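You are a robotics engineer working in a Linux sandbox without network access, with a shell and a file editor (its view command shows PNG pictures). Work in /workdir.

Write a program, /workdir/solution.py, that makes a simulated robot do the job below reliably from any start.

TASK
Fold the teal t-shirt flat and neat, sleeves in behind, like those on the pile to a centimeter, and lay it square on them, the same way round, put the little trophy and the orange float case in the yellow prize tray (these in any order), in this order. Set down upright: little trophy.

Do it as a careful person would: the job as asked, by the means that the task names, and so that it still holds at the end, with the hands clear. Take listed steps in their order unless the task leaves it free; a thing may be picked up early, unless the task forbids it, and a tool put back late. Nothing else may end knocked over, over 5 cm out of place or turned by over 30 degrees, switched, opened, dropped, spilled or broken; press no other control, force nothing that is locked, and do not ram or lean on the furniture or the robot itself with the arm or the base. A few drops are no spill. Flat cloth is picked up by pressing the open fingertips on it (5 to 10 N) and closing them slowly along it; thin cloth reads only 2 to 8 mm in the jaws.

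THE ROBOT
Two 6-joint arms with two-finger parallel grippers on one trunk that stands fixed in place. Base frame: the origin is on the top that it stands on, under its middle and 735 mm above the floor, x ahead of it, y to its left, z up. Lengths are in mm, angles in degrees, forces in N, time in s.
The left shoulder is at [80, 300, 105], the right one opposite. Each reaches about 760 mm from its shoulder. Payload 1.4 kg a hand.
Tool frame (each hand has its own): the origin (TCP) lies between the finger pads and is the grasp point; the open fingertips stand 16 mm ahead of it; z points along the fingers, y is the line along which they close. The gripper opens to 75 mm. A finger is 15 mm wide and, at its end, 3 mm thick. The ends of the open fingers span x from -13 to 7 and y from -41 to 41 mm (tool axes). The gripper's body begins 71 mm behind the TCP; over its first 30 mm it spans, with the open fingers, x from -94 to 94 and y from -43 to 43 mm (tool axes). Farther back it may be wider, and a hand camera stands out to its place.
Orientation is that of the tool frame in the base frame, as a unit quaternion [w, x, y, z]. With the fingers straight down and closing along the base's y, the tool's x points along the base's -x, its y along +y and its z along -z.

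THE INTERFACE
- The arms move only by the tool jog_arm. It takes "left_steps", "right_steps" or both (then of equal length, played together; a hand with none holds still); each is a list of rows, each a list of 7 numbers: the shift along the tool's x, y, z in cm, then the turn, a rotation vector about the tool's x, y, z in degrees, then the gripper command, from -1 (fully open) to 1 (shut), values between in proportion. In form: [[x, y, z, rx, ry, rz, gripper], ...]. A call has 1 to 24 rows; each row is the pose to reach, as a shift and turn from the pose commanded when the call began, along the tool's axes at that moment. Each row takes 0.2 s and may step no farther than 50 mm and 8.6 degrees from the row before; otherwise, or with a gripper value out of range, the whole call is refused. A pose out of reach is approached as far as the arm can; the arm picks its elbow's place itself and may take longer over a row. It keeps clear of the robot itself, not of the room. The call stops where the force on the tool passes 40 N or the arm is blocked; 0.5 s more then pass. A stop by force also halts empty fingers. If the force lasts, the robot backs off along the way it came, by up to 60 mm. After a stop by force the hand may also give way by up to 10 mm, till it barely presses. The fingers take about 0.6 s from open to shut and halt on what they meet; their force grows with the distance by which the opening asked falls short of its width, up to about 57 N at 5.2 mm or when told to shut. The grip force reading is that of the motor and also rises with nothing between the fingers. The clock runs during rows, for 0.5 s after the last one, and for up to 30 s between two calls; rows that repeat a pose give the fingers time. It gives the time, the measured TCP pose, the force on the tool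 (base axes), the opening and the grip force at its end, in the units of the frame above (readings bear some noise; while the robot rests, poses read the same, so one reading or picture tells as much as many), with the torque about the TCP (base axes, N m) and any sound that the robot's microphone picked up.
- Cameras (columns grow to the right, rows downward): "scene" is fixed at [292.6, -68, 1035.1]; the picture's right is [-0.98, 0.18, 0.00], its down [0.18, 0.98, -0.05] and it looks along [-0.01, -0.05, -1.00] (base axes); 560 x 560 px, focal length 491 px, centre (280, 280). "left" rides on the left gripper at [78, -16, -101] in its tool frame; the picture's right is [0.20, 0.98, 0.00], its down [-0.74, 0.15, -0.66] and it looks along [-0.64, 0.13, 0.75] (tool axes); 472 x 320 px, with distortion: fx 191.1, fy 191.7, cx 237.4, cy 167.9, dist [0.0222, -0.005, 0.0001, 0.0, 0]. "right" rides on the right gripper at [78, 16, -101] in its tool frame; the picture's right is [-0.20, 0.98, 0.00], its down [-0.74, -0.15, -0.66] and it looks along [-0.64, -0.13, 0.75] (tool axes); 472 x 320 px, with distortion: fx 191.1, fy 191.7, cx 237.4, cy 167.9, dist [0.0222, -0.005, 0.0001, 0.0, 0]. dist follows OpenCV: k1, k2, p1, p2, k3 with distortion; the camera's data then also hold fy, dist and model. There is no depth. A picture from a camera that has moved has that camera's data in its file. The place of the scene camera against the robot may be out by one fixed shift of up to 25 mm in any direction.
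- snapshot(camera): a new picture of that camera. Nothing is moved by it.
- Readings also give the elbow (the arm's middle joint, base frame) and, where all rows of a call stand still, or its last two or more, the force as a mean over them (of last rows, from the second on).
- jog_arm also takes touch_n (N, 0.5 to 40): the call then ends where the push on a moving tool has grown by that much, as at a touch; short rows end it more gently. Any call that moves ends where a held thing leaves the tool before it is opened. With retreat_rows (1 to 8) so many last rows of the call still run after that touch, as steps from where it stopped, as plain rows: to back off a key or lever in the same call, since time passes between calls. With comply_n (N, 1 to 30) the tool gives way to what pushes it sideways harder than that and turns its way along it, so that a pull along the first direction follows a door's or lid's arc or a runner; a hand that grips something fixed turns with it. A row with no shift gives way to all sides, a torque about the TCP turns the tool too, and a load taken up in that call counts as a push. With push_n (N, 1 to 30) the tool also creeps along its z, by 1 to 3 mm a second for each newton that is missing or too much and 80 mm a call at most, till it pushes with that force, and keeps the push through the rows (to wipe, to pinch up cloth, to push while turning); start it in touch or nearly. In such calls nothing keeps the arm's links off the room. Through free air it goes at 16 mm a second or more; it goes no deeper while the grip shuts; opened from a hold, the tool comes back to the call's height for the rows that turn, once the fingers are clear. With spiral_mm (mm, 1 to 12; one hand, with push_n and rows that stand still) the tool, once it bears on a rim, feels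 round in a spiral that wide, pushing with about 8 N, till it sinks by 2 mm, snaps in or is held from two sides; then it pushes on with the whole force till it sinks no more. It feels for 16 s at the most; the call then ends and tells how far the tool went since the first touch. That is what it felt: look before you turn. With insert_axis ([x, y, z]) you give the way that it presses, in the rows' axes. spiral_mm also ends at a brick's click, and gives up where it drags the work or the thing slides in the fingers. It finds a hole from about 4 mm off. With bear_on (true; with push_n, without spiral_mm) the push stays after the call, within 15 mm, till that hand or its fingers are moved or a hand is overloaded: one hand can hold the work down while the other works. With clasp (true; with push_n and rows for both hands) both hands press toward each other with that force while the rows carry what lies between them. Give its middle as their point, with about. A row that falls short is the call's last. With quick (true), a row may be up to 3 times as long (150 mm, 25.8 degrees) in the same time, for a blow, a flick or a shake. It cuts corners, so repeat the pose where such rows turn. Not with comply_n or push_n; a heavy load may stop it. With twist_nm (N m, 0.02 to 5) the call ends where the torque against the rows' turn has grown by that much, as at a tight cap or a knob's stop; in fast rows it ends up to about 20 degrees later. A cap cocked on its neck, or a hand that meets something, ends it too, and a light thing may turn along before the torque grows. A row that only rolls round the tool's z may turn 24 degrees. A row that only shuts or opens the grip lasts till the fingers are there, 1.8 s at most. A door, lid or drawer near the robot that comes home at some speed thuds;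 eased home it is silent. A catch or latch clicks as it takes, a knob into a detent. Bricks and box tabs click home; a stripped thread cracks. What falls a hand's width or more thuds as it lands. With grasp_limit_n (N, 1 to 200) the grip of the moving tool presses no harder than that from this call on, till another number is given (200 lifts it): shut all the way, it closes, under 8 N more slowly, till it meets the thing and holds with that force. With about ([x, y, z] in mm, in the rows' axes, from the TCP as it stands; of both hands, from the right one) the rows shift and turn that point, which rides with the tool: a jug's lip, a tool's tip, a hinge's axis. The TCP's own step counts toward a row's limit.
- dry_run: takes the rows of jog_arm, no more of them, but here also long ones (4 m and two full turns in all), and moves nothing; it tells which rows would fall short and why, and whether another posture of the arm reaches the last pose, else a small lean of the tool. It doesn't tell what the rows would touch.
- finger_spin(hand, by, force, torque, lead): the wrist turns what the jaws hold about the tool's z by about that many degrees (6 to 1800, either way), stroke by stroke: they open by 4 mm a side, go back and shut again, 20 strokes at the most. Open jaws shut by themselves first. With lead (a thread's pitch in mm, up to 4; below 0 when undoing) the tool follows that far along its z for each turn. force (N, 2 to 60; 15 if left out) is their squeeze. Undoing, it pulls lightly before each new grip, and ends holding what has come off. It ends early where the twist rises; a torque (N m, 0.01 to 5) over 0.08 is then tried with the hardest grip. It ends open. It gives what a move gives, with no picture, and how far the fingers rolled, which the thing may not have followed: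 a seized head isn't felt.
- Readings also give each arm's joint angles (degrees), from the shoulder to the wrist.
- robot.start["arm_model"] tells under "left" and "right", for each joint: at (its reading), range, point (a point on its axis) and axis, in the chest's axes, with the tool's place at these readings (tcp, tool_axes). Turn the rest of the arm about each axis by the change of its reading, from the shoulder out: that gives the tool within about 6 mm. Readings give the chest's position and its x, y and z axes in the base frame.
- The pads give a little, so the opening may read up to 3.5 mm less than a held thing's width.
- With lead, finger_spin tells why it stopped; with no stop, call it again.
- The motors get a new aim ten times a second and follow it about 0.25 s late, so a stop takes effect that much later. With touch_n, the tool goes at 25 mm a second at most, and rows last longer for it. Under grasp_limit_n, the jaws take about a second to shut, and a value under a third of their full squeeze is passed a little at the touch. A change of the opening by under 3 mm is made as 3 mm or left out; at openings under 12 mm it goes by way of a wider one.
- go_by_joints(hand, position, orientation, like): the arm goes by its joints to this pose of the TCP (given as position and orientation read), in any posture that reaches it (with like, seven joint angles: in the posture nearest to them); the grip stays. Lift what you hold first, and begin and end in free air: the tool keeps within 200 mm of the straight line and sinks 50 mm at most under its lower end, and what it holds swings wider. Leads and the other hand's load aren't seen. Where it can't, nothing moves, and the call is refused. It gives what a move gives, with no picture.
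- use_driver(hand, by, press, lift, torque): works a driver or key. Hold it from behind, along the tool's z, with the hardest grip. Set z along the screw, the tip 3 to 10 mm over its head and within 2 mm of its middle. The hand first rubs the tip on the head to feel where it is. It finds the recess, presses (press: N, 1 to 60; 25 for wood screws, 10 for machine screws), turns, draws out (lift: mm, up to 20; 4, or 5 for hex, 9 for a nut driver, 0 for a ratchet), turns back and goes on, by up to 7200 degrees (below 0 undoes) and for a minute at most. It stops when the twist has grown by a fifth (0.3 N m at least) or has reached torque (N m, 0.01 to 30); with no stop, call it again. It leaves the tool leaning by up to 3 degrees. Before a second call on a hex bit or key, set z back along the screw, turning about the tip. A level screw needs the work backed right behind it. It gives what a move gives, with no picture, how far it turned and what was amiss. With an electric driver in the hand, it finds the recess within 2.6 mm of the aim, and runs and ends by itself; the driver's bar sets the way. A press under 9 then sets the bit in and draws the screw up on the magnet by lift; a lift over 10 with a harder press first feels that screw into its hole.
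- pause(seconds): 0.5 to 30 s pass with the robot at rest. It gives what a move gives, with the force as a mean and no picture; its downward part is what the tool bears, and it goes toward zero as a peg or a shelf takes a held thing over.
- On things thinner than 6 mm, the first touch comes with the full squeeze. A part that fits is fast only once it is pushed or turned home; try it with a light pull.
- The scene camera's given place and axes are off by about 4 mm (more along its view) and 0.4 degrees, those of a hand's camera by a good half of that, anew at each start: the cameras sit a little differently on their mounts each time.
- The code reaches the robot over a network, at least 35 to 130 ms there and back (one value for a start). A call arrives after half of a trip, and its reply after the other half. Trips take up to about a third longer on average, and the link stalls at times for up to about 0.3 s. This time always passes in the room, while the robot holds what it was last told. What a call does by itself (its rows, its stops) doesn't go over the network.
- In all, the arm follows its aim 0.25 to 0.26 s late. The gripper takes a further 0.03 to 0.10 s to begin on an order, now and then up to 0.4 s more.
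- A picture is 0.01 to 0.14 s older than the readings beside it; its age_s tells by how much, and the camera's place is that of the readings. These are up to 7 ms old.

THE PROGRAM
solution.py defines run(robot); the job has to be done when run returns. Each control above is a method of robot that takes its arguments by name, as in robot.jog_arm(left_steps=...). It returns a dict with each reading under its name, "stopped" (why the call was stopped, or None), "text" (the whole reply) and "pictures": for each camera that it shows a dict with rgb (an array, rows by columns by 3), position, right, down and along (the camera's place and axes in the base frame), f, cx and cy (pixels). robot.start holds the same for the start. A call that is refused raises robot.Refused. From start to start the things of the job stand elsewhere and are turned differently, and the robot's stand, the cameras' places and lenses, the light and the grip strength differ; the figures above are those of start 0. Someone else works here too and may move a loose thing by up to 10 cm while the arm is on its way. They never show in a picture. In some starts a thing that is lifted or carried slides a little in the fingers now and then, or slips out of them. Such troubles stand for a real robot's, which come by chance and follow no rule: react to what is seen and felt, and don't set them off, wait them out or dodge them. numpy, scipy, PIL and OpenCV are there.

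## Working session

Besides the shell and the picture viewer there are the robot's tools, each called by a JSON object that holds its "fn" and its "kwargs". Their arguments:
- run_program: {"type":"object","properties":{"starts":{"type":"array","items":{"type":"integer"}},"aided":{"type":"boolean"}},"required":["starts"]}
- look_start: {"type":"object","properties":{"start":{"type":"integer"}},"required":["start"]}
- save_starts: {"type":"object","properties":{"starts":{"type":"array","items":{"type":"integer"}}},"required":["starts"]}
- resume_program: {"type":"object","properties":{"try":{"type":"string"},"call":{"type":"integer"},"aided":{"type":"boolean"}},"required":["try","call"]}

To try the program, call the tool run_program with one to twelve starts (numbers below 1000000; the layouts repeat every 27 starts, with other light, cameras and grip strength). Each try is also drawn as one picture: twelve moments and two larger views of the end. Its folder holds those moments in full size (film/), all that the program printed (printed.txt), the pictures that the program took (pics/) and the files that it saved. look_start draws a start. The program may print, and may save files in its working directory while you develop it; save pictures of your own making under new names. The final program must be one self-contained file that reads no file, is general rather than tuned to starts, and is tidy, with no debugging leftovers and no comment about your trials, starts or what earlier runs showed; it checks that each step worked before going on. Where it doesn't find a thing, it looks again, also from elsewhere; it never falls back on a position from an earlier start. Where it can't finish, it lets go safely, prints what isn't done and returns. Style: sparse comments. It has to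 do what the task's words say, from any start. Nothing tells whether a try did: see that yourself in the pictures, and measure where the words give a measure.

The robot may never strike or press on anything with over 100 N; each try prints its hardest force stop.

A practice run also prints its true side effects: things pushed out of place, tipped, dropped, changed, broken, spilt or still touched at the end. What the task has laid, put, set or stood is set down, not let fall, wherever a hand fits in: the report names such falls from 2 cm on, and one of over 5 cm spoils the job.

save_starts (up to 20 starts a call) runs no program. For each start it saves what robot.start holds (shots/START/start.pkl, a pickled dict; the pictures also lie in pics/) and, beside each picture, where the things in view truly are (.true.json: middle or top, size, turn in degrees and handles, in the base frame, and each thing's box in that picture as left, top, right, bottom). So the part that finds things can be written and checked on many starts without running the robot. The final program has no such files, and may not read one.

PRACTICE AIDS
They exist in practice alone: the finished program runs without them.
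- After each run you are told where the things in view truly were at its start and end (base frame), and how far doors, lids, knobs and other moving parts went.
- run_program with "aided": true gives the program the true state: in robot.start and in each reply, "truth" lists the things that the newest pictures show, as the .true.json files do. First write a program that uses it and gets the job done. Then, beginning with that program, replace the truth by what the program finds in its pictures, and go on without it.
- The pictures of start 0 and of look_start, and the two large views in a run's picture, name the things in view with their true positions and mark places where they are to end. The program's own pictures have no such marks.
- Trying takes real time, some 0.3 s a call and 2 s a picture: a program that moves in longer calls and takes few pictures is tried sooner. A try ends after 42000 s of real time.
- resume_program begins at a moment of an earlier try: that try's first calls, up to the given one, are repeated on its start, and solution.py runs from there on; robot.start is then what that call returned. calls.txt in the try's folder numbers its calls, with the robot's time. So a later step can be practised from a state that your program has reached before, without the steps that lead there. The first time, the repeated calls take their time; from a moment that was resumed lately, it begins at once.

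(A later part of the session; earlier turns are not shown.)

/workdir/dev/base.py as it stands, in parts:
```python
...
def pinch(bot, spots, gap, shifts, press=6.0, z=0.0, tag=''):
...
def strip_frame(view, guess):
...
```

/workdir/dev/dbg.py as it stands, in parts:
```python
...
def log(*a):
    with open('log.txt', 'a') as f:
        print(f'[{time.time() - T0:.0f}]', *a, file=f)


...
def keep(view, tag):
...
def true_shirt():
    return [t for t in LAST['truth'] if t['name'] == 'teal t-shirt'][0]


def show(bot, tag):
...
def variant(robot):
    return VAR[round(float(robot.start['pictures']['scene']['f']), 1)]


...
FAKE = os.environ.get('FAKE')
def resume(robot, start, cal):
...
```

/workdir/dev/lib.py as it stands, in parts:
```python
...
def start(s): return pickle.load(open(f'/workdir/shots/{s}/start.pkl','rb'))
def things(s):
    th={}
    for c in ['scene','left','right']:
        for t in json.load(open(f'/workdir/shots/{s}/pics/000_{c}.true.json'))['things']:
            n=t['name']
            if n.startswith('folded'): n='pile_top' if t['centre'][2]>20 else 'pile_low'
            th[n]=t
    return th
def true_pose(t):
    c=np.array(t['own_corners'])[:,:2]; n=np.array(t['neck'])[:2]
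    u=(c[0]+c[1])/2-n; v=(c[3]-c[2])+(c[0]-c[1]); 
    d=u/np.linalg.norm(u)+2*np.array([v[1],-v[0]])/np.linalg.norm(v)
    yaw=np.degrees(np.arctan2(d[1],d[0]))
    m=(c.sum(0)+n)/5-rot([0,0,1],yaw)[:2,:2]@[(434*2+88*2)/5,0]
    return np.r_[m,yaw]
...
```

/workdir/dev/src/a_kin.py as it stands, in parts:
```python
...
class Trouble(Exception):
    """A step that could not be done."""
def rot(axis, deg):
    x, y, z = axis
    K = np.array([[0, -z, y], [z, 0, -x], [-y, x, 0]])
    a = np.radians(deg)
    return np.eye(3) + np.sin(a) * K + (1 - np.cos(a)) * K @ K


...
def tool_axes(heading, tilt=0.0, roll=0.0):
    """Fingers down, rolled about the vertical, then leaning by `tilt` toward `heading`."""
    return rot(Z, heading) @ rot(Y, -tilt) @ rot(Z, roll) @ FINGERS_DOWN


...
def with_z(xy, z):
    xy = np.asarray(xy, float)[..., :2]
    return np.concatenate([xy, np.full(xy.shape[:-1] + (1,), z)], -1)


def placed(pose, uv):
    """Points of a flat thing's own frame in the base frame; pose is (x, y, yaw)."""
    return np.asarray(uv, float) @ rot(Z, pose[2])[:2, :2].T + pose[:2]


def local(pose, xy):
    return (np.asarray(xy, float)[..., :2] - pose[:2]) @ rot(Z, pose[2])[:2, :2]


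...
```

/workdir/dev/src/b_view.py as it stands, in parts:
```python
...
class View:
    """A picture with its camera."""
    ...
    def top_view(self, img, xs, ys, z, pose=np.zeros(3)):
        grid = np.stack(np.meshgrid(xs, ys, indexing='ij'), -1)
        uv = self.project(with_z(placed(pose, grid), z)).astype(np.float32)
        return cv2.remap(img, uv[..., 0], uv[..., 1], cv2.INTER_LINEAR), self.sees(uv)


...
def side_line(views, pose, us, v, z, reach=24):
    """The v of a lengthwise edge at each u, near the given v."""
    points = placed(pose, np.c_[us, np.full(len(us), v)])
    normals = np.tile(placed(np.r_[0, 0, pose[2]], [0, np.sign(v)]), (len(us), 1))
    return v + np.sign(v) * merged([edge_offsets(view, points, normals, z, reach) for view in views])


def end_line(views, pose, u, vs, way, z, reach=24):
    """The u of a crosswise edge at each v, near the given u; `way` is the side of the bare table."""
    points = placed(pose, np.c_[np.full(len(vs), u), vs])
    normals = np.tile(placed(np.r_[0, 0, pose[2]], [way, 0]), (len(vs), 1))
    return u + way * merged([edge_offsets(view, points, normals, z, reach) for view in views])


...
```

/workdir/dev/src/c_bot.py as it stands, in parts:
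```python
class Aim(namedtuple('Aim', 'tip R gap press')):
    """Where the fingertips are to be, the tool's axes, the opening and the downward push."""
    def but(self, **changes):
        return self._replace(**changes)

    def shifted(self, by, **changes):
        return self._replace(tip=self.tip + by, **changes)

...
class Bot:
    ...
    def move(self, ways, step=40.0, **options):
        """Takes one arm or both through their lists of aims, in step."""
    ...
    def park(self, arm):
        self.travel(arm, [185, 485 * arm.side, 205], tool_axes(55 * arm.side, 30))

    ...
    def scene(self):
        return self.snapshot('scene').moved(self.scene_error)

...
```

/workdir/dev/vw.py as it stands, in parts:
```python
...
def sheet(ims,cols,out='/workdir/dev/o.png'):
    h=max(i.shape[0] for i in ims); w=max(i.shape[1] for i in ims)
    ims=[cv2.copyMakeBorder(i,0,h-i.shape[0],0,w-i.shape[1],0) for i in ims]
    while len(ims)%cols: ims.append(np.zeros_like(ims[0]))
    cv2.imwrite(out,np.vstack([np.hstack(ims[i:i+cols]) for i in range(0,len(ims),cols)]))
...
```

```bash
cd /workdir; cat dev/e7.py dev/e10.py dev/e12.py dev/dbg.py dev/build.py dev/fake.py
```

```text
def hover(bot, spots, gap, z=0.0):
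    """spots: arm -> (xy, R)."""
    for arm, (xy, R) in spots.items():
        bot.travel(arm, with_z(xy, 65 + z), R)
    for height in (34, 22, 17):
        bot.move({arm: [Aim(with_z(xy, height + z), R, gap, 0)] for arm, (xy, R) in spots.items()})
        if bot.trim(spots) < 2 and height < 30:
            break


def touch_down(bot, arms, z=0.0):
    bot.move({arm: [arm.aim.but(tip=with_z(arm.aim.tip, z + 6)), arm.aim.but(tip=with_z(arm.aim.tip, z), press=2.5)] for arm in arms})
    for arm in arms:
        arm.aim = arm.aim.but(tip=with_z(arm.aim.tip, bot.where(arm)[0][2]))
    log('floors', np.array([arm.aim.tip[2] for arm in arms]))


def rise(bot, arms, dz=55):
    bot.move({arm: [arm.aim.shifted(2 * Z, press=0), arm.aim.shifted(18 * Z, press=0), arm.aim.shifted(dz * Z, press=0)] for arm in arms})


def slide(bot, shirt, goal, uvs, z=0.0, gap=30):
    spots = {}
    for arm, uv in uvs.items():
        a, b = with_z(placed(shirt, uv), 0), with_z(placed(goal, uv), 0)
        far = max((a, b), key=lambda p: np.linalg.norm(p[:2] - arm.base))
        R = upright(arm, far + 20 * Z, roll=-0.6 * bearing(far[:2] - arm.base) if uv[0] < 150 else 0)
        spots[arm] = (a, R)
    hover(bot, spots, gap, z)
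    touch_down(bot, spots, z)
    ways = {}
    for arm, uv in uvs.items():
        d = placed(goal, uv) - spots[arm][0][:2]
        ways[arm] = [arm.aim.but(press=3.5), arm.aim.shifted(with_z(d + 7 * d / (np.linalg.norm(d) + 3), 0), press=3.5)]
    bot.move(ways, step=20)
    rise(bot, uvs)
    for arm in uvs:
        bot.park(arm)


def pinch(bot, spots, gap, shifts, press=6.0, z=0.0, tag=''):
    hover(bot, spots, gap, z)
    touch_down(bot, spots, z)
    k = int(gap / 7)
    bot.move({arm: [arm.aim.shifted(with_z(shifts[arm], 0) * i / k, gap=gap * (1 - i / k), press=press) for i in [*range(k + 1), k]] for arm in spots})
    for arm in spots:
        peek(bot, arm, tag + 'shut')
    log('gaps', [bot.opening(a) for a in spots])
    if min(bot.opening(a) for a in spots) < 0.8:
        bot.move({arm: [arm.aim.but(gap=gap, press=0)] for arm in spots})
        rise(bot, spots)
        return None
    return {arm: bot.where(arm)[0] for arm in spots}


EDGE, NORMAL = edge_points(OUTLINE, 6)


def track(view, guess, side):
    k = (EDGE[:, 1] * side > 20) | ((EDGE[:, 0] < 100) & (EDGE[:, 1] * side > -60))
    pose, ok = fit_pose([view], guess, EDGE[k], NORMAL[k], CLOTH_Z)
    log('track', pose, round(ok, 2))
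    return pose if not FAKE else np.array(guess, float)


def flap(bot, arm, shirt, tag, line=102.0, high=0.8, hdepth=18.0, hgap=28, roll=80, sweep=25, tilt=41, press=6, edge=0):
    s = arm.side
    other = bot.left if s < 0 else bot.right
    for attempt in range(3):
        W = lambda u, v: placed(shirt, [u, v * s])
        out_s = (W(97.5, 260.2) - W(97.5 + 4.5, 260.2 - 19.5)) / 20
        out_h = (W(1, 1) - W(0, 0)) / 2 ** 0.5
        S = W(97.5, 260.2) - out_s * 9
        H = W(436, 166.5) - out_h * (hdepth - 5)
        Rs = upright(arm, with_z(S, 20), closing=bearing(out_s))
        Rh = upright(other, with_z(H, 10), tilt=tilt)
        log('tilt', np.degrees(np.arccos(-Rh[2, 2])))
        shift = np.zeros(2)
        if edge:
            c = Rh[:2, 1] * np.sign(Rh[1, 1]) * s
            H = W(436 - edge, 166.5 - hdepth) + c * hgap / 2
            shift = -c * hgap / 2
        held = pinch(bot, {other: (H, Rh), arm: (S, Rs)}, hgap, {arm: -out_s * hgap / 2, other: shift}, press + attempt, tag=tag)
        if held:
            break
        hdepth += 4
    else:
        raise Trouble('no pinch')
    grips = {arm: local(shirt, S - out_s * hgap / 2) * [1, s], other: local(shirt, H + shift) * [1, s]}
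    start = {a: a.aim.but(press=0) for a in held}

    def at(a, t):
        u, v = grips[a]
        c = 0.7 * np.cos(np.pi * t) + 0.3 * (1 - 2 * t)
        p = with_z(placed(shirt, [u, s * (line + (v - line) * c)]), start[a].tip[2] + 2 + 9 * t + high * (v - line) * np.sin(np.pi * t))
        R0 = start[a].R
        if a is arm:
            R = tilted(a, p, rot(Z, -s * 26 * t) @ R0, 30 * min(1, t / 0.75))
        else:
            R = rot(R0[:, 2], s * roll * t) @ R0
        return Aim(p, R, 0, 0)
    bot.move({a: [at(a, k / 16) for k in range(9)] for a in held}, step=45)
    shirt = track(keep(bot.scene(), 'S_' + tag + 'top'), shirt, -s)
    bot.move({a: [at(a, k / 16) for k in range(9, 17)] for a in held}, step=45)
    if bot.trim(held) > 3:
        bot.move({a: [a.aim] for a in held})
    peek(bot, other, tag + 'over')
    d = with_z(W(0, -1) - W(0, 0), 0)
    bot.move({a: [a.aim.shifted(Z, gap=18), a.aim.shifted(2 * Z, gap=18), a.aim.shifted(sweep * d + 8 * Z, gap=18),
                  a.aim.shifted(sweep * d + 25 * Z, gap=18), a.aim.shifted(sweep * d + 60 * Z - (a is arm) * 50 * d, gap=18)] for a in held}, step=30)
    for a in (arm, other):
        bot.park(a)
    view = keep(bot.scene(), 'S_' + tag)
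    log('truth', true_shirt()['top_z'], true_shirt()['own_corners'])
    return view, shirt


def half(bot, shirt, tag, line=228.0, high=0.6, bite=22, u0=416, end_tilt=35):
    W = lambda u, v: placed(shirt, [u, v])
    gap = 32
    spots, shifts = {}, {}
    for arm in bot.arms:
        xy = W(u0, arm.side * (94.5 - bite + gap / 2))
        spots[arm] = (xy, upright(arm, with_z(xy, 20)))
        shifts[arm] = -spots[arm][1][:2, 1] * np.sign(spots[arm][1][1, 1]) * arm.side * gap / 4
    held = pinch(bot, spots, gap, shifts, z=3, tag=tag)
    if not held:
        raise Trouble('no pinch')
    start = {a: a.aim.but(press=0) for a in held}

    def at(a, t):
        u, v = local(shirt, start[a].tip)
        c = 0.7 * np.cos(np.pi * t) + 0.3 * (1 - 2 * t)
        p = with_z(W(line + (u - line) * c, v), start[a].tip[2] + 2 + 14 * t + high * (u - line) * np.sin(np.pi * t))
        R1 = tool_axes(-a.side * 35, end_tilt, a.side * 10)
        return start[a].toward(Aim(p, R1, 0, 0), t).but(tip=p, gap=0)
    bot.move({a: [at(a, k / 18) for k in range(10)] for a in held}, step=45)
    show(bot, tag + 'top')
    bot.move({a: [at(a, k / 18) for k in range(10, 19)] for a in held}, step=45)
    for a in held:
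        peek(bot, a, tag + 'over')
    bot.move({a: [a.aim.shifted(Z, gap=24), a.aim.shifted(2 * Z, gap=24), a.aim.shifted(-15 * X + 15 * Z, gap=24), a.aim.shifted(-15 * X + 60 * Z, gap=24)] for a in held}, step=30)
    for a in held:
        bot.park(a)
    show(bot, tag)


FAKE = os.environ.get('FAKE')
FLAPS = dict(A=dict(), B=dict(roll=0, hdepth=14, hgap=22), C=dict(sweep=0), D=dict(roll=80, hdepth=14, hgap=22, sweep=0, high=0.6),
             E=dict(roll=40, sweep=0, high=0.95), F=dict(roll=-60, sweep=0), G=dict(edge=12, hdepth=16, hgap=32, roll=0, sweep=0), H=dict(edge=12, hdepth=16, hgap=32, roll=60, sweep=20))


def run(robot):
    bot = Bot(robot)
    var = variant(robot)
    shirt = calibrate(bot)
    save_cal(bot)
    try:
        s = 1 if shirt[1] < -35 else -1
        goal = np.array([80, -55 * s, 0])
        slide(bot, shirt, goal, {bot.left: (50, 125), bot.right: (50, -125)})
        shirt = track(bot.scene(), goal, s)
        for k, v in enumerate(var):
            arm, other = (bot.left, bot.right) if s > 0 else (bot.right, bot.left)
            if k:
                goal = np.array([80, -55 * s, 0])
                slide(bot, shirt, goal, {other: (70, -60 * s), arm: (330, -60 * s)}, z=4)
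                shirt = track(bot.scene(), goal, s)
            log('variant', v, shirt)
            view, shirt = flap(bot, arm, shirt, v, **FLAPS[v])
            if not k:
                shirt = track(view, shirt, -s)
            for q in (s, -s)[:k + 1]:
                log('side', side_line([view], shirt, np.arange(20, 430, 50), 94 * q, 5))
            s = -s
        goal = np.array([125, 0, 0])
        slide(bot, shirt, goal, {arm: (350, 60 * arm.side) for arm in bot.arms}, z=4)
        view = keep(bot.scene(), 'S_strip')
        pts, nrm = edge_points(np.array([(100, 94.5), (430, 94.5), (430, -94.5), (100, -94.5)]), 8)
        k = pts[:, 0] > 101
        collar = (np.abs(EDGE[:, 1]) < 75) & (EDGE[:, 0] < 50)
        shirt, ok = fit_pose([view], goal, np.vstack([pts[k], EDGE[collar]]), np.vstack([nrm[k], NORMAL[collar]]), 3)
        log('strip', shirt, ok)
        half(bot, shirt if not FAKE else goal, 'half')
    except Trouble as e:
        log(e)
#BASE
def run(robot):
    bot = resume(robot, 21, '010_start21')
    L, Rr = bot.left, bot.right
    try:
        pile = np.array([431, 411, 16.0])
        beside = np.r_[placed(pile, [0, -235]), 16]
        shove(bot, L, np.array([243, 0, 0.0]), np.array([330, 60, 120.0]))
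        bot.park(L)
        show(bot, 'turned')
        shove(bot, L, np.array([330, 60, 120.0]), beside)
        bot.park(L)
        show(bot, 'beside')
        out = rot(Z, 16)[:2, 1]
        edge_grab(bot, {L: (placed(beside, [0, 106]), out, scoop_axes(out, 20, 0))}, gap=38, bite=26, tag='one')
        P = lambda v, z: with_z(placed(pile, [0, v]), z)
        v0 = local(pile, L.aim.tip)[1]
        R1 = scoop_axes(out, 35, 12)
        bot.travel(Rr, [290, -60, 110], tool_axes(46, 35))
        bot.move({L: [Aim(P(v0, 40), L.aim.R, 0, 0), Aim(P(v0 + 10, 100), R1, 0, 0), Aim(P(-60, 105), R1, 0, 0)]}, step=25)
        peek(bot, Rr, 'a')
        peek(bot, L, 'a')
        bot.move({L: [Aim(P(10, 100), R1, 0, 0)]}, step=25)
        peek(bot, Rr, 'b')
        peek(bot, L, 'b')
        bot.move({L: [Aim(P(65, 85), R1, 0, 0), Aim(P(82, 56), R1, 0, 0)]}, step=25)
        peek(bot, L, 'laid')
        d = with_z(out, 0)
        bot.move({L: [L.aim.but(gap=24), L.aim.shifted(Z, gap=24), L.aim.shifted(30 * d + 8 * Z, gap=24), L.aim.shifted(40 * d + 70 * Z, gap=24)]}, step=20)
        peek(bot, Rr, 'end')
        bot.park(Rr)
        bot.travel(L, [440, 410, 230], tool_axes(16, 22))
        peek(bot, L, 'end')
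        bot.park(L)
        show(bot, 'end')
    except Trouble as e:
        log(e)
#BASE
def half(bot, shirt, view, tag, line=226.0, high=0.85, bite=27, gap=38, beta=48, spread=7, sweep=22, n=14, quick=False):
    W = lambda u, v: placed(shirt, [u, v])
    spots, shifts = {}, {}
    for arm in bot.arms:
        s = arm.side
        v = np.nanmedian(side_line([view], shirt, np.arange(14, 40, 4), 92 * s, 5, 30)) if not FAKE else 92 * s
        log('corner', v)
        out = rot(Z, shirt[2] + s * (180 - beta))[:2, 0]
        xy = W(9, v) - out * (bite + 2 - gap / 2)
        spots[arm] = (xy, tool_axes(shirt[2] - s * (90 + beta), 25))
        shifts[arm] = -out * gap / 2
    held = pinch(bot, spots, gap, shifts, z=2, tag=tag)
    if not held:
        raise Trouble('no pinch')
    start = {a: a.aim.but(press=0) for a in held}

    def at(a, t):
        u, v = local(shirt, start[a].tip)
        c = 0.7 * np.cos(np.pi * t) + 0.3 * (1 - 2 * t)
        p = with_z(W(line + (u - line) * c, v + a.side * spread * min(1, 4 * t)), start[a].tip[2] + 2 + 12 * t + high * (line - u) * np.sin(np.pi * t))
        return Aim(p, tool_axes(shirt[2] - a.side * (90 + beta - 2 * beta * t), 25), 0, 0)
    bot.move({a: [at(a, k / n) for k in range(n + 1)] for a in held}, step=48, **(dict(quick=True) if quick else {}))
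    for a in held:
        peek(bot, a, tag + 'over')
    d = {a: rot(Z, shirt[2] + a.side * beta)[:, 0] * sweep for a in held}
    bot.move({a: [a.aim.shifted(Z, gap=22), a.aim.shifted(2 * Z, gap=22), a.aim.shifted(d[a] + 6 * Z, gap=22), a.aim.shifted(d[a] + 60 * Z - 10 * X, gap=22)] for a in held}, step=30)
    for a in held:
        bot.park(a)
    show(bot, tag)


def run(robot):
    bot = resume(robot, 21, '010_start21')
    try:
        view = keep(bot.scene(), 'S_strip')
        shirt = strip_frame(view, [125, 0, 0])
        half(bot, shirt, view, 'half', **eval(variant(robot)))
        bot.travel(bot.right, [330, -200, 70], tool_axes(45, 38))
        peek(bot, bot.right, 'side')
        bot.travel(bot.left, [330, 200, 70], tool_axes(-45, 38))
        peek(bot, bot.left, 'side')
    except Trouble as e:
        log(e)


import json, os, pickle, time
np.set_printoptions(precision=1, suppress=True, linewidth=200)
T0 = time.time()
LAST = {}


def log(*a):
    with open('log.txt', 'a') as f:
        print(f'[{time.time() - T0:.0f}]', *a, file=f)


_check = Bot.check
def check(self, arms):
    for arm in arms:
        tip, R = self.where(arm)
        log(f" t={self.read['t']:.1f} {arm.name[0]} aim={arm.aim[0]} d={tip - arm.aim[0]} dr={turn_vector(R @ arm.aim.R.T)} F={np.array(self.read[arm.name + '_ft_force'])} gap={self.opening(arm)} gf={self.read[arm.name + '_gripper_force']}", self.read['stopped'] or '')
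        with open('joints.txt', 'a') as f:
            print(json.dumps([arm.name, arm.asked[2].tolist(), self.joints(arm).tolist(), self.read[arm.name + '_ft_force'], tip.tolist(), arm.aim[0].tolist(), self.read[arm.name + '_moment']]), file=f)
    if self.read['stopped'] or 'reach' in self.read['text'] or 'short' in self.read['text']:
        log([l for l in self.read['text'].split('\n') if 'reach' in l or 'stop' in l or 'short' in l])
    _check(self, arms)
Bot.check = check


def snapshot(self, camera):
    r = self.robot.snapshot(camera=camera)
    LAST['truth'] = r.get('truth', [])
    LAST['n'] = LAST.get('n', 0) + 1
    return View(r['pictures'][camera])
Bot.snapshot = snapshot


def keep(view, tag):
    LAST['k'] = LAST.get('k', 0) + 1
    os.makedirs('v', exist_ok=True)
    name = f"v/{LAST['k']:02d}_{tag}"
    cv2.imwrite(name + '.png', view.rgb[:, :, ::-1])
    pickle.dump(dict(pos=view.pos, R=view.R, f=view.f, c=view.c, k=view.k, truth=LAST.get('truth')), open(name + '.pkl', 'wb'))
    log('pic', name)
    return view


def true_shirt():
    return [t for t in LAST['truth'] if t['name'] == 'teal t-shirt'][0]


def show(bot, tag):
    keep(bot.scene(), 'S_' + tag)
    try:
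        t = true_shirt()
        log(tag, {k: t[k] for k in t if k not in ('name', 'box', 'corners')})
    except IndexError:
        pass


def peek(bot, arm, tag):
    keep(bot.look(arm), arm.name[0] + '_' + tag)


def true_frame(side):
    t = true_shirt()
    k = 0 if side > 0 else 1
    seen = np.array([t['neck'], t['own_corners'][k], t['own_corners'][3 - k]])[:, :2]
    model = np.array([(0, 0), (434, 166.5 * side), (88, 252 * side)])
    return least_squares(lambda x: (placed(x, model) - seen).ravel(), np.r_[seen[0], 0]).x


def variant(robot):
    return VAR[round(float(robot.start['pictures']['scene']['f']), 1)]


def save_cal(bot):
    pickle.dump((bot.scene_error, bot.left.errors, bot.right.errors), open('cal.pkl', 'wb'))
    log('cal', bot.scene_error, bot.left.errors, bot.right.errors)


FAKE = os.environ.get('FAKE')


def resume(robot, start, cal):
    first = robot.start
    robot.start = pickle.load(open(f'/workdir/shots/{start}/start.pkl', 'rb'))
    bot = Bot(robot)
    if not FAKE:
        bot.scene_error, bot.left.errors, bot.right.errors = pickle.load(open(f'/workdir/runs/{cal}/cal.pkl', 'rb'))
    bot.read = robot.pause(seconds=0.5)
    for arm in bot.arms:
        bot.adopt(arm, 30)
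        bot.park(arm)
    return bot
import sys, pickle, glob
# build.py [experiment.py] start:variant ...
table={}
for a in sys.argv[2:]:
    s,v=a.split(':',1)
    st=pickle.load(open(f'/workdir/shots/{s}/start.pkl','rb'))
    k=round(float(st['pictures']['scene']['f']),1); assert k not in table
    table[k]=v
src=''.join(open(f).read() for f in sorted(glob.glob('/workdir/dev/src/*.py')))
if len(sys.argv)>1: src+=open('/workdir/dev/dbg.py').read()+f'\nVAR={table}\n'+open(sys.argv[1]).read().replace('#BASE',open('/workdir/dev/base.py').read())
compile(src,'solution.py','exec')
open('/workdir/solution.py','w').write(src)
# runs solution.py against a kinematic stand-in (pictures are rendered teal outlines) to catch plain bugs
import sys,os; exec(open('/workdir/dev/lib.py').read())
os.environ['FAKE']='1'
_t=open('/workdir/dev/t8.py').read(); exec(_t[_t.index('def segs'):_t.index("if __name__")])
class Refused(Exception): pass
class Fake:
    Refused=Refused
    def __init__(s,n):
        s.start=start(n); s.th=things(n); s.pose=true_pose(s.th['teal t-shirt']); s.r=dict(s.start); s.arm={h:Arm(s.start,h) for h in('left','right')}
        s.cmd={h:(np.array(s.r[h+'_position']),from_quat(s.r[h+'_orientation'])) for h in s.arm}; s.c0=dict(s.cmd); s.r['stopped']=None; s.r['text']=''; s.calls=0
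    def set(s,h,p,R,g=None):
        s.cmd[h]=(p,R); p=p.copy(); p[2]=max(p[2],-R[2,2]*16)
        q,ok=s.arm[h].inverse(p,R,np.array(s.r[h+'_joint angles'])[Arm.JOINTS])
        if not ok: q,ok=s.arm[h].inverse(p,R)
        if not ok: print('FAKE: unreachable',h,p)
        a=np.zeros(7); a[Arm.JOINTS]=q; s.r=dict(s.r); s.r.update({h+'_position':p.tolist(),h+'_orientation':to_quat(R),h+'_joint angles':a.tolist()})
        if g is not None: s.r[h+'_finger_gap']=max(3,37.5*(1-g))
    def go_by_joints(s,hand,position,orientation,like=None):
        s.calls+=1; s.r['t']+=1.2; s.set(hand,np.array(position),from_quat(orientation)); return s.r
    def jog_arm(s,**kw):
        s.calls+=1
        for h in s.arm:
            rows=kw.get(h+'_steps')
            if not rows: continue
            assert 1<=len(rows)<=24; p0,R0=s.cmd[h]; pp,Rp=p0,R0; k=3 if kw.get('quick') else 1
            for r in rows:
                p,R=p0+R0@np.array(r[:3])*10,R0@turn(np.array(r[3:6]))
                if np.linalg.norm(p-pp)>50*k or np.linalg.norm(turn_vector(R@Rp.T))>8.6*k: raise Refused(f'step {np.linalg.norm(p-pp)} {np.linalg.norm(turn_vector(R@Rp.T))}')
                pp,Rp=p,R; s.set(h,p,R,r[6])
            s.r['t']+=.2*len(rows)+.5
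        s.clash(); return s.r
    def clash(s):
        q={h:np.array(s.r[h+'_joint angles'])[Arm.JOINTS] for h in s.arm}
        n=near(s.arm['left'],q['left'],s.arm['right'],q['right'],1)[0]
        if n[0]<112: print('FAKE near',s.calls,n,np.round(s.cmd['left'][0]),np.round(s.cmd['right'][0]))
    def pause(s,seconds): return s.r
    def snapshot(s,camera):
        pic=dict(s.start['pictures'][camera])
        if camera!='scene':
            p0,R0=s.c0[camera]; p,R=np.array(s.r[camera+'_position']),from_quat(s.r[camera+'_orientation']); Q=R@R0.T
            pic['position']=p+Q@(np.array(pic['position'])-p0)
            for k in('right','down','along'): pic[k]=Q@np.array(pic[k])
            v=View(pic); h,w=v.light.shape; uv=np.stack(np.meshgrid(np.arange(w),np.arange(h)),-1)
            g=local(s.pose,v.ground(uv,2)).astype(np.float32)
            m=np.full((1200,1200,3),150,np.uint8); cv2.fillPoly(m,[np.round((OUTLINE+600)*16).astype(np.int32)],(50,130,135),cv2.LINE_AA,4)
            pic['rgb']=cv2.remap(m,g[...,0]+600,g[...,1]+600,cv2.INTER_LINEAR,borderMode=cv2.BORDER_REPLICATE)
        return dict(pictures={camera:pic},truth=list(s.th.values()))
if __name__=='__main__':
    for n in sys.argv[1:]:
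        os.makedirs('/tmp/fake',exist_ok=True); os.chdir('/tmp/fake'); os.system('rm -rf log.txt v')
        g={}; exec(open('/workdir/solution.py').read(),g); f=Fake(int(n)); g['run'](f)
        print(n,'calls',f.calls,'t',round(f.r['t'])); os.system("grep -v ' t=\\|pic \\|centre' log.txt | cut -c1-150")
```

```bash
cd /workdir; cat dev/lib.py dev/sh.py dev/vw.py; ls runs; ls runs/020_start21 runs/020_start21/v; cat shots/0/pics/*scene*.true.json | head -c 3500; nproc
```

```text
import pickle, json, glob, os, sys, time
for _f in sorted(glob.glob('/workdir/dev/src/*.py')): exec(open(_f).read())
np.set_printoptions(precision=1,suppress=True,linewidth=200)
def start(s): return pickle.load(open(f'/workdir/shots/{s}/start.pkl','rb'))
def things(s):
    th={}
    for c in ['scene','left','right']:
        for t in json.load(open(f'/workdir/shots/{s}/pics/000_{c}.true.json'))['things']:
            n=t['name']
            if n.startswith('folded'): n='pile_top' if t['centre'][2]>20 else 'pile_low'
            th[n]=t
    return th
def true_pose(t):
    c=np.array(t['own_corners'])[:,:2]; n=np.array(t['neck'])[:2]
    u=(c[0]+c[1])/2-n; v=(c[3]-c[2])+(c[0]-c[1]); 
    d=u/np.linalg.norm(u)+2*np.array([v[1],-v[0]])/np.linalg.norm(v)
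    yaw=np.degrees(np.arctan2(d[1],d[0]))
    m=(c.sum(0)+n)/5-rot([0,0,1],yaw)[:2,:2]@[(434*2+88*2)/5,0]
    return np.r_[m,yaw]
def loadpic(path):
    p=json.load(open(path.replace('.png','.json')))
    p['rgb']=cv2.imread(path)[:,:,::-1].copy()
    return p
# sh.py x0,x1,y0,y1,res,z COLS files : like vw.py, with whole hand pictures
import sys; _a=sys.argv; sys.argv=_a[:1]
exec(open('/workdir/dev/vw.py').read())
a=[float(x) for x in _a[1].split(',')]
sheet([label(ortho(loadv(f),*a) if '_S_' in f else cv2.imread(f)[:260,40:432].copy(),f) for f in _a[3:] if f.endswith('png')],int(_a[2]))
# vw.py x0,x1,y0,y1,res,z COLS files(v/*.png)  -> dev/o.png ; scene pictures are drawn from above
exec(open('/workdir/dev/lib.py').read())
def loadv(f):
    d=pickle.load(open(f[:-4]+'.pkl','rb'))
    v=View(dict(rgb=cv2.imread(f)[:,:,::-1].copy(),position=d['pos'],right=d['R'][:,0],down=d['R'][:,1],along=d['R'][:,2],f=d['f'][0],fy=d['f'][1],cx=d['c'][0]+.5,cy=d['c'][1]+.5,dist=d['k']))
    v.truth=d['truth']
    if '_S_' not in f: v.free[235:]=0
    return v
def ortho(v,x0,x1,y0,y1,res,z=2):
    im=v.top_view(v.rgb,np.arange(x1,x0,-res),np.arange(y1,y0,-res),z)[0][:,:,::-1].copy()
    for x in range(int(np.ceil(x0/50))*50,int(x1),50):
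        for y in range(int(np.ceil(y0/50))*50,int(y1),50):
            im[min(int((x1-x)/res),im.shape[0]-1),min(int((y1-y)/res),im.shape[1]-1)]=(0,0,255) if x%100==0 and y%100==0 else (255,255,255)
    for x in range(int(np.ceil(x0/100))*100,int(x1),100): cv2.putText(im,str(x),(0,int((x1-x)/res)+4),0,0.35,(0,0,255))
    for y in range(int(np.ceil(y0/100))*100,int(y1),100): cv2.putText(im,str(y),(int((y1-y)/res)-10,im.shape[0]-3),0,0.35,(0,0,255))
    return im
def sheet(ims,cols,out='/workdir/dev/o.png'):
    h=max(i.shape[0] for i in ims); w=max(i.shape[1] for i in ims)
    ims=[cv2.copyMakeBorder(i,0,h-i.shape[0],0,w-i.shape[1],0) for i in ims]
    while len(ims)%cols: ims.append(np.zeros_like(ims[0]))
    cv2.imwrite(out,np.vstack([np.hstack(ims[i:i+cols]) for i in range(0,len(ims),cols)]))
def label(im,f):
    cv2.putText(im,f.split('/')[-3].split('_')[1]+' '+os.path.basename(f)[:-4],(28,12),0,0.42,(0,255,255),1); return im
if __name__=='__main__' and len(sys.argv)>3:
    a=[float(x) for x in sys.argv[1].split(',')]; ims=[]
    for f in [f for f in sys.argv[3:] if f.endswith("png")]:
        if '_S_' in f: im=ortho(loadv(f),*a)
        else: im=cv2.imread(f)[0:230,105:385].copy()
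        ims.append(label(im,f))
    sheet(ims,int(sys.argv[2]))
002_start1
004_start24
005_start21
005_start22
005_start3
005_start9
006_start14
006_start16
006_start21
006_start22
006_start24
006_start3
006_start7
006_start9
007_start17
007_start23
007_start5
008_start1
008_start21
008_start5
009_start17
009_start21
009_start5
010_start14
010_start17
010_start21
010_start23
010_start3
010_start5
011_start3
012_start14
013_start21
014_start21
015_start21
016_start21
017_start21
018_start21
019_start21
020_start21
runs/020_start21:
calls.txt
film
film.png
joints.txt
log.txt
pics
printed.txt
solution.py
v

runs/020_start21/v:
01_S_strip.pkl
01_S_strip.png
02_l_halfshut.pkl
02_l_halfshut.png
03_r_halfshut.pkl
03_r_halfshut.png
04_l_halfover.pkl
04_l_halfover.png
05_r_halfover.pkl
05_r_halfover.png
06_S_half.pkl
06_S_half.png
07_r_side.pkl
07_r_side.png
08_l_side.pkl
08_l_side.png
{"time_s": 0.0, "things": [{"name": "teal t-shirt", "centre": [355.0, 32.0, 2.0], "corners": [[582.0, 204.0, 2.0], [234.0, 281.0, 3.0], [246.0, -223.0, 3.0], [590.0, -129.0, 2.0]], "top_z": 9.0, "own_corners": [[582.0, 204.0, 2.0], [590.0, -129.0, 2.0], [246.0, -223.0, 3.0], [234.0, 281.0, 3.0]], "lies_open": 1.0, "neck": [152.0, 27.0, 2.0], "box": [142, 223, 375, 470]}, {"name": "little trophy", "centre": [573.0, -215.0, 26.0], "size": [34.0, 34.0, 52.0], "yaw": 122.0, "tilt": 0, "foot_top_z": [0.0, 52.0], "box": [129, 246, 155, 269]}, {"name": "derby tray", "top": [319.0, -295.0, 4.0], "size": [94.0, 124.0], "yaw": 68.0}, {"name": "orange float case", "centre": [505.0, -306.0, 11.0], "size": [50.0, 34.0, 22.0], "yaw": 144.0, "tilt": 0, "foot_top_z": [0.0, 22.0], "box": [152, 196, 182, 222]}, {"name": "folded teal t-shirt", "centre": [414.0, 431.0, 31.0], "size": [189.0, 229.0, 21.0], "yaw": 97.0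, "tilt": 0, "foot_top_z": [21.0, 42.0], "box": [266, 505, 324, 557]}, {"name": "folded teal t-shirt", "centre": [414.0, 424.0, 10.0], "size": [189.0, 229.0, 21.0], "yaw": 94.0, "tilt": 0, "foot_top_z": [-2.0, 22.0], "box": [261, 501, 308, 518]}, {"name": "yellow prize tray", "centre": [319.0, -295.0, 14.0], "size": [100.0, 130.0, 28.0], "yaw": 68.0, "tilt": 0, "foot_top_z": [0.0, 28.0], "box": [220, 168, 290, 227]}, {"name": "spoon case", "centre": [392.0, 607.0, 8.0], "size": [52.0, 30.0, 16.0], "yaw": 82.0, "tilt": 0, "foot_top_z": [0.0, 16.0]}, {"name": "jig case", "centre": [482.0, 610.0, 8.0], "size": [52.0, 34.0, 16.0], "yaw": 96.0, "tilt": 0, "foot_top_z": [0.0, 16.0]}, {"name": "flat box left side", "centre": [399.0, 691.0, 2.0], "moves": "turns", "axis": [-1.0, 0.0, 0.0], "pivot": [399.0, 714.0, 2.0], "now": 0.0, "shut_open": [90.0, 0.0]}, {"name": "flat box left front ear", "centre": [495.0, 691.0, 2.0], "handles": [[518.0, 700.0, 2.0]], "moves": "turns", "axis": [0.0, -1.0, 0.0], "pivot": [467.0, 690.0, 2.0], "now": -0.0, "shut_open": [90.0, 0.0]}]}2
```

View /workdir/start0/pics/000_scene.png

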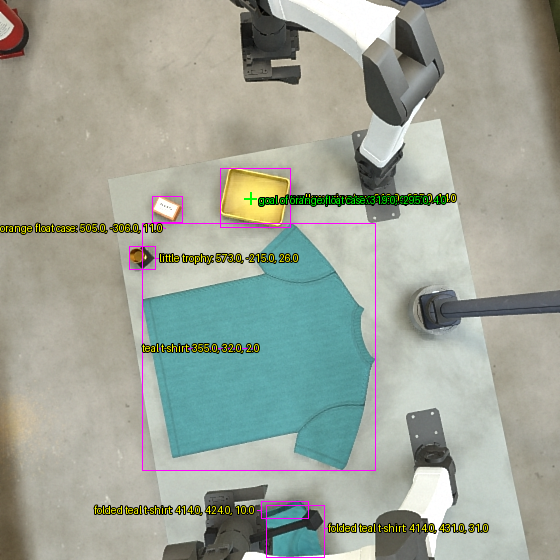

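```bash
cd /workdir; python3 dev/sh.py 60,660,-200,200,1.3,8 3 runs/020_start21/v/0[1,4-8]*.png; cat > /tmp/t.py <<'E'
exec(open('/workdir/dev/lib.py').read())
for s in range(27):
    th=things(s); g=lambda n:(np.r_[th[n]['centre'][:2],th[n]['yaw']].astype(int) if n in th else None)
    print(s,true_pose(th['teal t-shirt']).round().astype(int),'pile',g('pile_top'),g('pile_low'),'tray',g('yellow prize tray'),'tro',g('little trophy'),'case',g('orange float case'))
E
python3 /tmp/t.py
```

```text
0 [152  27   1] pile [414 431  97] [414 424  94] tray [ 319 -295   68] tro [ 573 -215  122] case [ 505 -306  144]
1 [ 221 -118    0] pile [444 287  84] [445 289  82] tray [ 287 -437   79] tro [ 446 -376  111] case [ 530 -442 -148]
2 [177 -11  -2] pile [340 391 106] [341 382 103] tray [ 361 -326   91] tro [ 511 -269  -44] case [ 493 -370  -48]
3 [ 153 -110    0] pile [328 306  96] [328 299  94] tray [ 283 -436   79] tro [ 447 -472 -104] case [ 411 -371  102]
4 [183 -20   1] pile [464 398  94] [463 393  91] tray [ 326 -326   91] tro [ 447 -241   66] case [ 494 -390  125]
5 [103 -60   0] pile [336 343  83] [337 345  80] tray [ 223 -402  106] tro [ 477 -285  128] case [ 490 -402  153]
6 [ 153 -110    0] pile [430 260  88] [432 259  85] tray [ 349 -459   40] tro [ 559 -314 -123] case [ 453 -336 -160]
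7 [203 -60   0] pile [482 328  68] [484 319  65] tray [ 376 -390   80] tro [ 521 -291   59] case [ 518 -419  113]
8 [160 -67   0] pile [432 340  84] [434 342  82] tray [ 329 -391   82] tro [ 452 -261   55] case [ 553 -437  -86]
9 [170  32   0] pile [442 454  97] [442 446  95] tray [ 273 -283   84] tro [ 473 -248   82] case [ 562 -311  149]
10 [144 -21   1] pile [346 392  97] [346 385  94] tray [ 319 -345  103] tro [ 541 -260   75] case [ 484 -341  -83]
11 [135 -21   1] pile [409 376  77] [411 375  74] tray [ 329 -350   88] tro [ 404 -265   91] case [ 528 -273 -147]
12 [ 141 -121    1] pile [352 287  96] [352 280  94] tray [ 312 -472   95] tro [ 511 -324  -59] case [ 525 -456   95]
13 [ 150 -116    0] pile [383 281  84] [385 283  82] tray [ 265 -459   89] tro [ 445 -415  154] case [ 520 -470  -55]
14 [179 -62   0] pile [345 338  94] [344 333  92] tray [ 239 -419   85] tro [ 369 -313  -45] case [ 508 -315  -89]
15 [ 111 -121    0] pile [396 266 106] [397 258 104] tray [ 196 -431   87] tro [ 478 -362   72] case [ 377 -485 -107]
16 [153 -60   0] pile [287 323  89] [289 322  86] tray [ 270 -409   95] tro [ 422 -282  106] case [ 503 -276   30]
17 [90 34  0] pile [398 437 100] [399 427  98] tray [ 230 -303   98] tro [ 392 -277  141] case [ 493 -213   75]
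18 [103 -60   0] pile [322 330 101] [322 321  98] tray [ 242 -403  106] tro [ 436 -314 -127] case [ 496 -420   12]
19 [203  40   0] pile [418 436  88] [420 435  86] tray [ 295 -324   88] tro [ 418 -235  -44] case [ 537 -214  116]
20 [166  28   1] pile [514 445  88] [515 444  85] tray [ 350 -281   88] tro [ 464 -251   54] case [ 537 -281 -127]
21 [153  40   0] pile [431 411 106] [433 402 103] tray [ 274 -295   70] tro [ 449 -319   80] case [ 452 -225   92]
22 [153 -60   0] pile [429 322  96] [429 315  93] tray [ 340 -401   94] tro [ 410 -284  -33] case [ 563 -421  -57]
23 [103 -10   0] pile [378 389 107] [379 382 104] tray [ 270 -369   97] tro [ 444 -355  144] case [ 529 -338  -40]
24 [142 -10   0] pile [367 381  89] [368 379  86] tray [ 292 -375   90] tro [ 467 -254   14] case [ 482 -381  121]
25 [103 -60   0] pile [286 328  99] [286 320  96] tray [ 233 -408   84] tro [ 387 -324   96] case [ 515 -294  125]
26 [132 -17   0] pile [430 357 107] [431 349 104] tray [ 224 -353   90] tro [ 398 -285  104] case [ 523 -210   91]
```

View /workdir/dev/o.png

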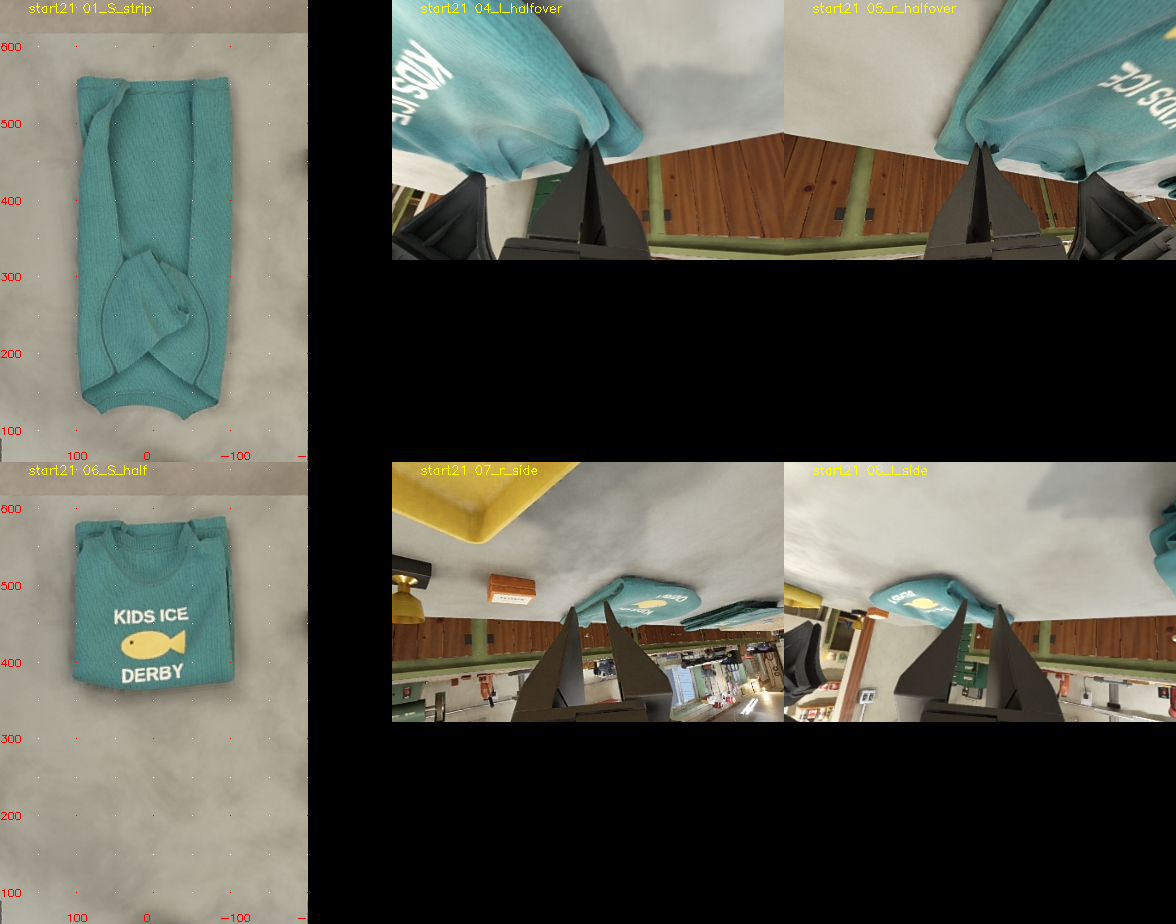

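```bash
cd /workdir; cat > /tmp/t.py <<'E'
exec(open('/workdir/dev/vw.py').read())
ims=[]
for s in [1,6,15,3,13,12]:
    st=start(s); th=things(s); p=th['pile_top']; pose=np.r_[p['centre'][:2],p['yaw']-90]
    for c in ['scene','left']:
        v=View(st['pictures'][c])
        im=v.top_view(v.rgb,np.arange(150,-150,-1.),np.arange(140,-140,-1.),40,pose)[0][:,:,::-1].copy()
        cv2.rectangle(im,(140-94,150-114),(140+94,150+114),(0,0,255),1)
        ims.append(im)
sheet(ims,4)
E
python3 /tmp/t.py; ls runs/015_start21/v | grep png | tr '\n' ' '
```

```text
01_l_shoved.png 02_S_turned.png 03_l_shoved.png 04_S_beside.png 05_l_onedown.png 06_l_oneshut.png 07_r_a.png 08_l_a.png 09_r_b.png 10_l_b.png 11_l_laid.png 12_r_end.png 13_l_end.png 14_S_end.png 
```

View /workdir/dev/o.png

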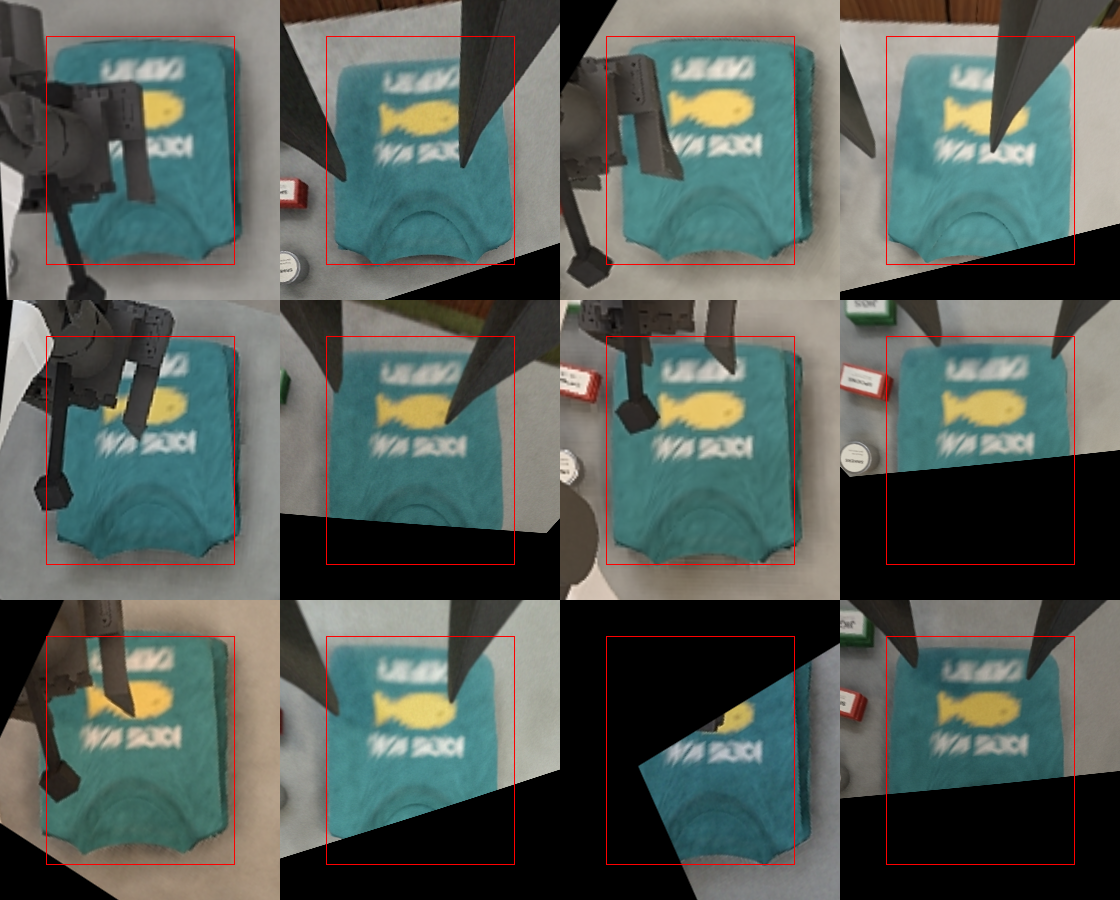

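```bash
cd /workdir; cat > dev/e13.py <<'E'
#BASE
def half(bot, shirt, view, tag, line=226.0, bite=27, gap=38, beta=48, spread=7, sweep=22, path=()):
    W = lambda u, v: placed(shirt, [u, v])
    spots, shifts = {}, {}
    for arm in bot.arms:
        s = arm.side
        v = np.nanmedian(side_line([view], shirt, np.arange(14, 40, 4), 92 * s, 5, 30)) if not FAKE else 92 * s
        out = rot(Z, shirt[2] + s * (180 - beta))[:2, 0]
        xy = W(9, v) - out * (bite + 2 - gap / 2)
        spots[arm] = (xy, tool_axes(shirt[2] - s * (90 + beta), 25))
        shifts[arm] = -out * gap / 2
    held = pinch(bot, spots, gap, shifts, z=2, tag=tag)
    if not held:
        raise Trouble('no pinch')
    start = {a: a.aim.but(press=0) for a in held}

    def at(a, u, z):
        u0, v = local(shirt, start[a].tip)
        t = min(1, (u - u0) / 400)
        return Aim(with_z(W(u, v + a.side * spread * min(1, 4 * t)), z), tool_axes(shirt[2] - a.side * (90 + beta - 2 * beta * t), 25), 0, 0)
    for leg in path:
        bot.move({a: [at(a, *p) for p in leg] for a in held}, step=40)
        view = keep(bot.scene(), 'S_%d' % leg[-1][0])
        t = true_shirt()
        log('leg', leg[-1], 'hem', local(shirt, np.array(t['own_corners'])[:2])[:, 0], 'neck', local(shirt, t['neck']), 'fold', end_line([view], shirt, leg[-1][0] / 2 + 20, np.arange(-40, 41, 20), -1, 12, 40))
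    d = {a: rot(Z, shirt[2] + a.side * beta)[:, 0] * sweep for a in held}
    bot.move({a: [a.aim.shifted(Z, gap=22), a.aim.shifted(2 * Z, gap=22), a.aim.shifted(d[a] + 6 * Z, gap=22), a.aim.shifted(d[a] + 60 * Z - 10 * X, gap=22)] for a in held}, step=30)
    for a in held:
        bot.park(a)
    show(bot, tag)


def run(robot):
    bot = resume(robot, 21, '010_start21')
    try:
        view = keep(bot.scene(), 'S_strip')
        shirt = strip_frame(view, [125, 0, 0])
        half(bot, shirt, view, 'half', **eval(variant(robot)))
    except Trouble as e:
        log(e)
E
python3 dev/build.py dev/e13.py "21:dict(path=[[(30,12),(50,32),(120,55),(220,65)],[(300,70)],[(360,72)],[(400,70)],[(425,60)],[(440,40)],[(445,18)]])"; python3 dev/fake.py 21 | tail -12
```

```text
[0] strip [119.3 -33.8  -0.1] 0.08609271523178808
[0] floors [-1.1 -1.1]
[0] gaps [3, 3]
[0] leg (220, 65) hem [462. 462.] neck [28. 40.] fold [nan nan nan nan nan]
[1] leg (300, 70) hem [462. 462.] neck [28. 40.] fold [nan nan nan nan nan]
[1] leg (360, 72) hem [462. 462.] neck [28. 40.] fold [nan nan nan nan nan]
[1] leg (400, 70) hem [462. 462.] neck [28. 40.] fold [nan nan nan nan nan]
[1] leg (425, 60) hem [462. 462.] neck [28. 40.] fold [nan nan nan nan nan]
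[1] leg (440, 40) hem [462. 462.] neck [28. 40.] fold [nan nan nan nan nan]
[1] leg (445, 18) hem [462. 462.] neck [28. 40.] fold [nan nan nan nan nan]
21 calls 18 t 33
```

{"fn": "resume_program", "kwargs": {"try": "013_start21", "call": 111, "aided": true}}

```text
start 21: the program ran to its end; ended at 142 s after 30 calls; force stops 0; side effects: none; picture: runs/021_start21/film.png
truly, at the start (base frame, mm): teal t-shirt middle [356.0, 40.0, 2.0], its own corners (two of the hem, then the upper outer ends) [[587.0, 207.0, 2.0], [587.0, -126.0, 2.0], [241.0, -212.0, 3.0], [241.0, 292.0, 3.0]], the middle of its top edge [153.0, 40.0, 2.0], 100% lying open; little trophy middle [449.0, -319.0, 26.0], turned 80.0 degrees; derby tray top [274.0, -295.0, 4.0], turned 70.0 degrees; orange float case middle [452.0, -225.0, 11.0], turned 92.0 degrees; folded teal t-shirt middle [431.0, 411.0, 31.0], turned 106.0 degrees; folded teal t-shirt middle [433.0, 402.0, 10.0], turned 103.0 degrees; yellow prize tray middle [274.0, -295.0, 14.0], turned 70.0 degrees; spoon case middle [392.0, 607.0, 8.0], turned 82.0 degrees; jig case middle [482.0, 610.0, 8.0], turned 96.0 degrees; flat box left side middle [399.0, 691.0, 2.0], turned to 0.0 degrees (shut 90.0, open 0.0); flat box left front ear middle [495.0, 691.0, 2.0], turned to -0.0 degrees (shut 90.0, open 0.0)
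truly, at the end (base frame, mm): teal t-shirt middle [469.0, 1.0, 13.0], its own corners (two of the hem, then the upper outer ends) [[564.0, 39.0, 8.0], [559.0, -42.0, 10.0], [502.0, 36.0, 14.0], [463.0, -21.0, 6.0]], the middle of its top edge [583.0, 7.0, 2.0], 30% lying open; little trophy middle [449.0, -319.0, 26.0], turned 80.0 degrees; derby tray top [274.0, -295.0, 4.0], turned 70.0 degrees; orange float case middle [452.0, -225.0, 11.0], turned 92.0 degrees; yellow prize tray middle [274.0, -295.0, 14.0], turned 70.0 degrees; folded teal t-shirt middle [431.0, 411.0, 31.0], turned 106.0 degrees; folded teal t-shirt middle [433.0, 402.0, 10.0], turned 103.0 degrees
truly, parts that move: flat box left side turns from 90 (shut) to 0 (open) degrees: 0 at the start, 0 to 0 on the way, 0 at the end; flat box left front ear turns from 90 (shut) to 0 (open) degrees: -0 at the start, -0 to -0 on the way, -0 at the end; flat box left lid wing turns from 90 (shut) to 0 (open) degrees: 0 at the start, 0 to 0 on the way, 0 at the end; flat box left back ear turns from 90 (shut) to 0 (open) degrees: 0 at the start, 0 to 0 on the way, 0 at the end; flat box lid turns from 90 (shut) to 0 (open) degrees: -0 at the start, -0 to -0 on the way, -0 at the end; flat box lid flap turns from 90 (shut) to 0 (open) degrees: 0 at the start, 0 to 0 on the way, 0 at the end; flat box back wall turns from 90 (shut) to 0 (open) degrees: -0 at the start, -0 to -0 on the way, -0 at the end
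```

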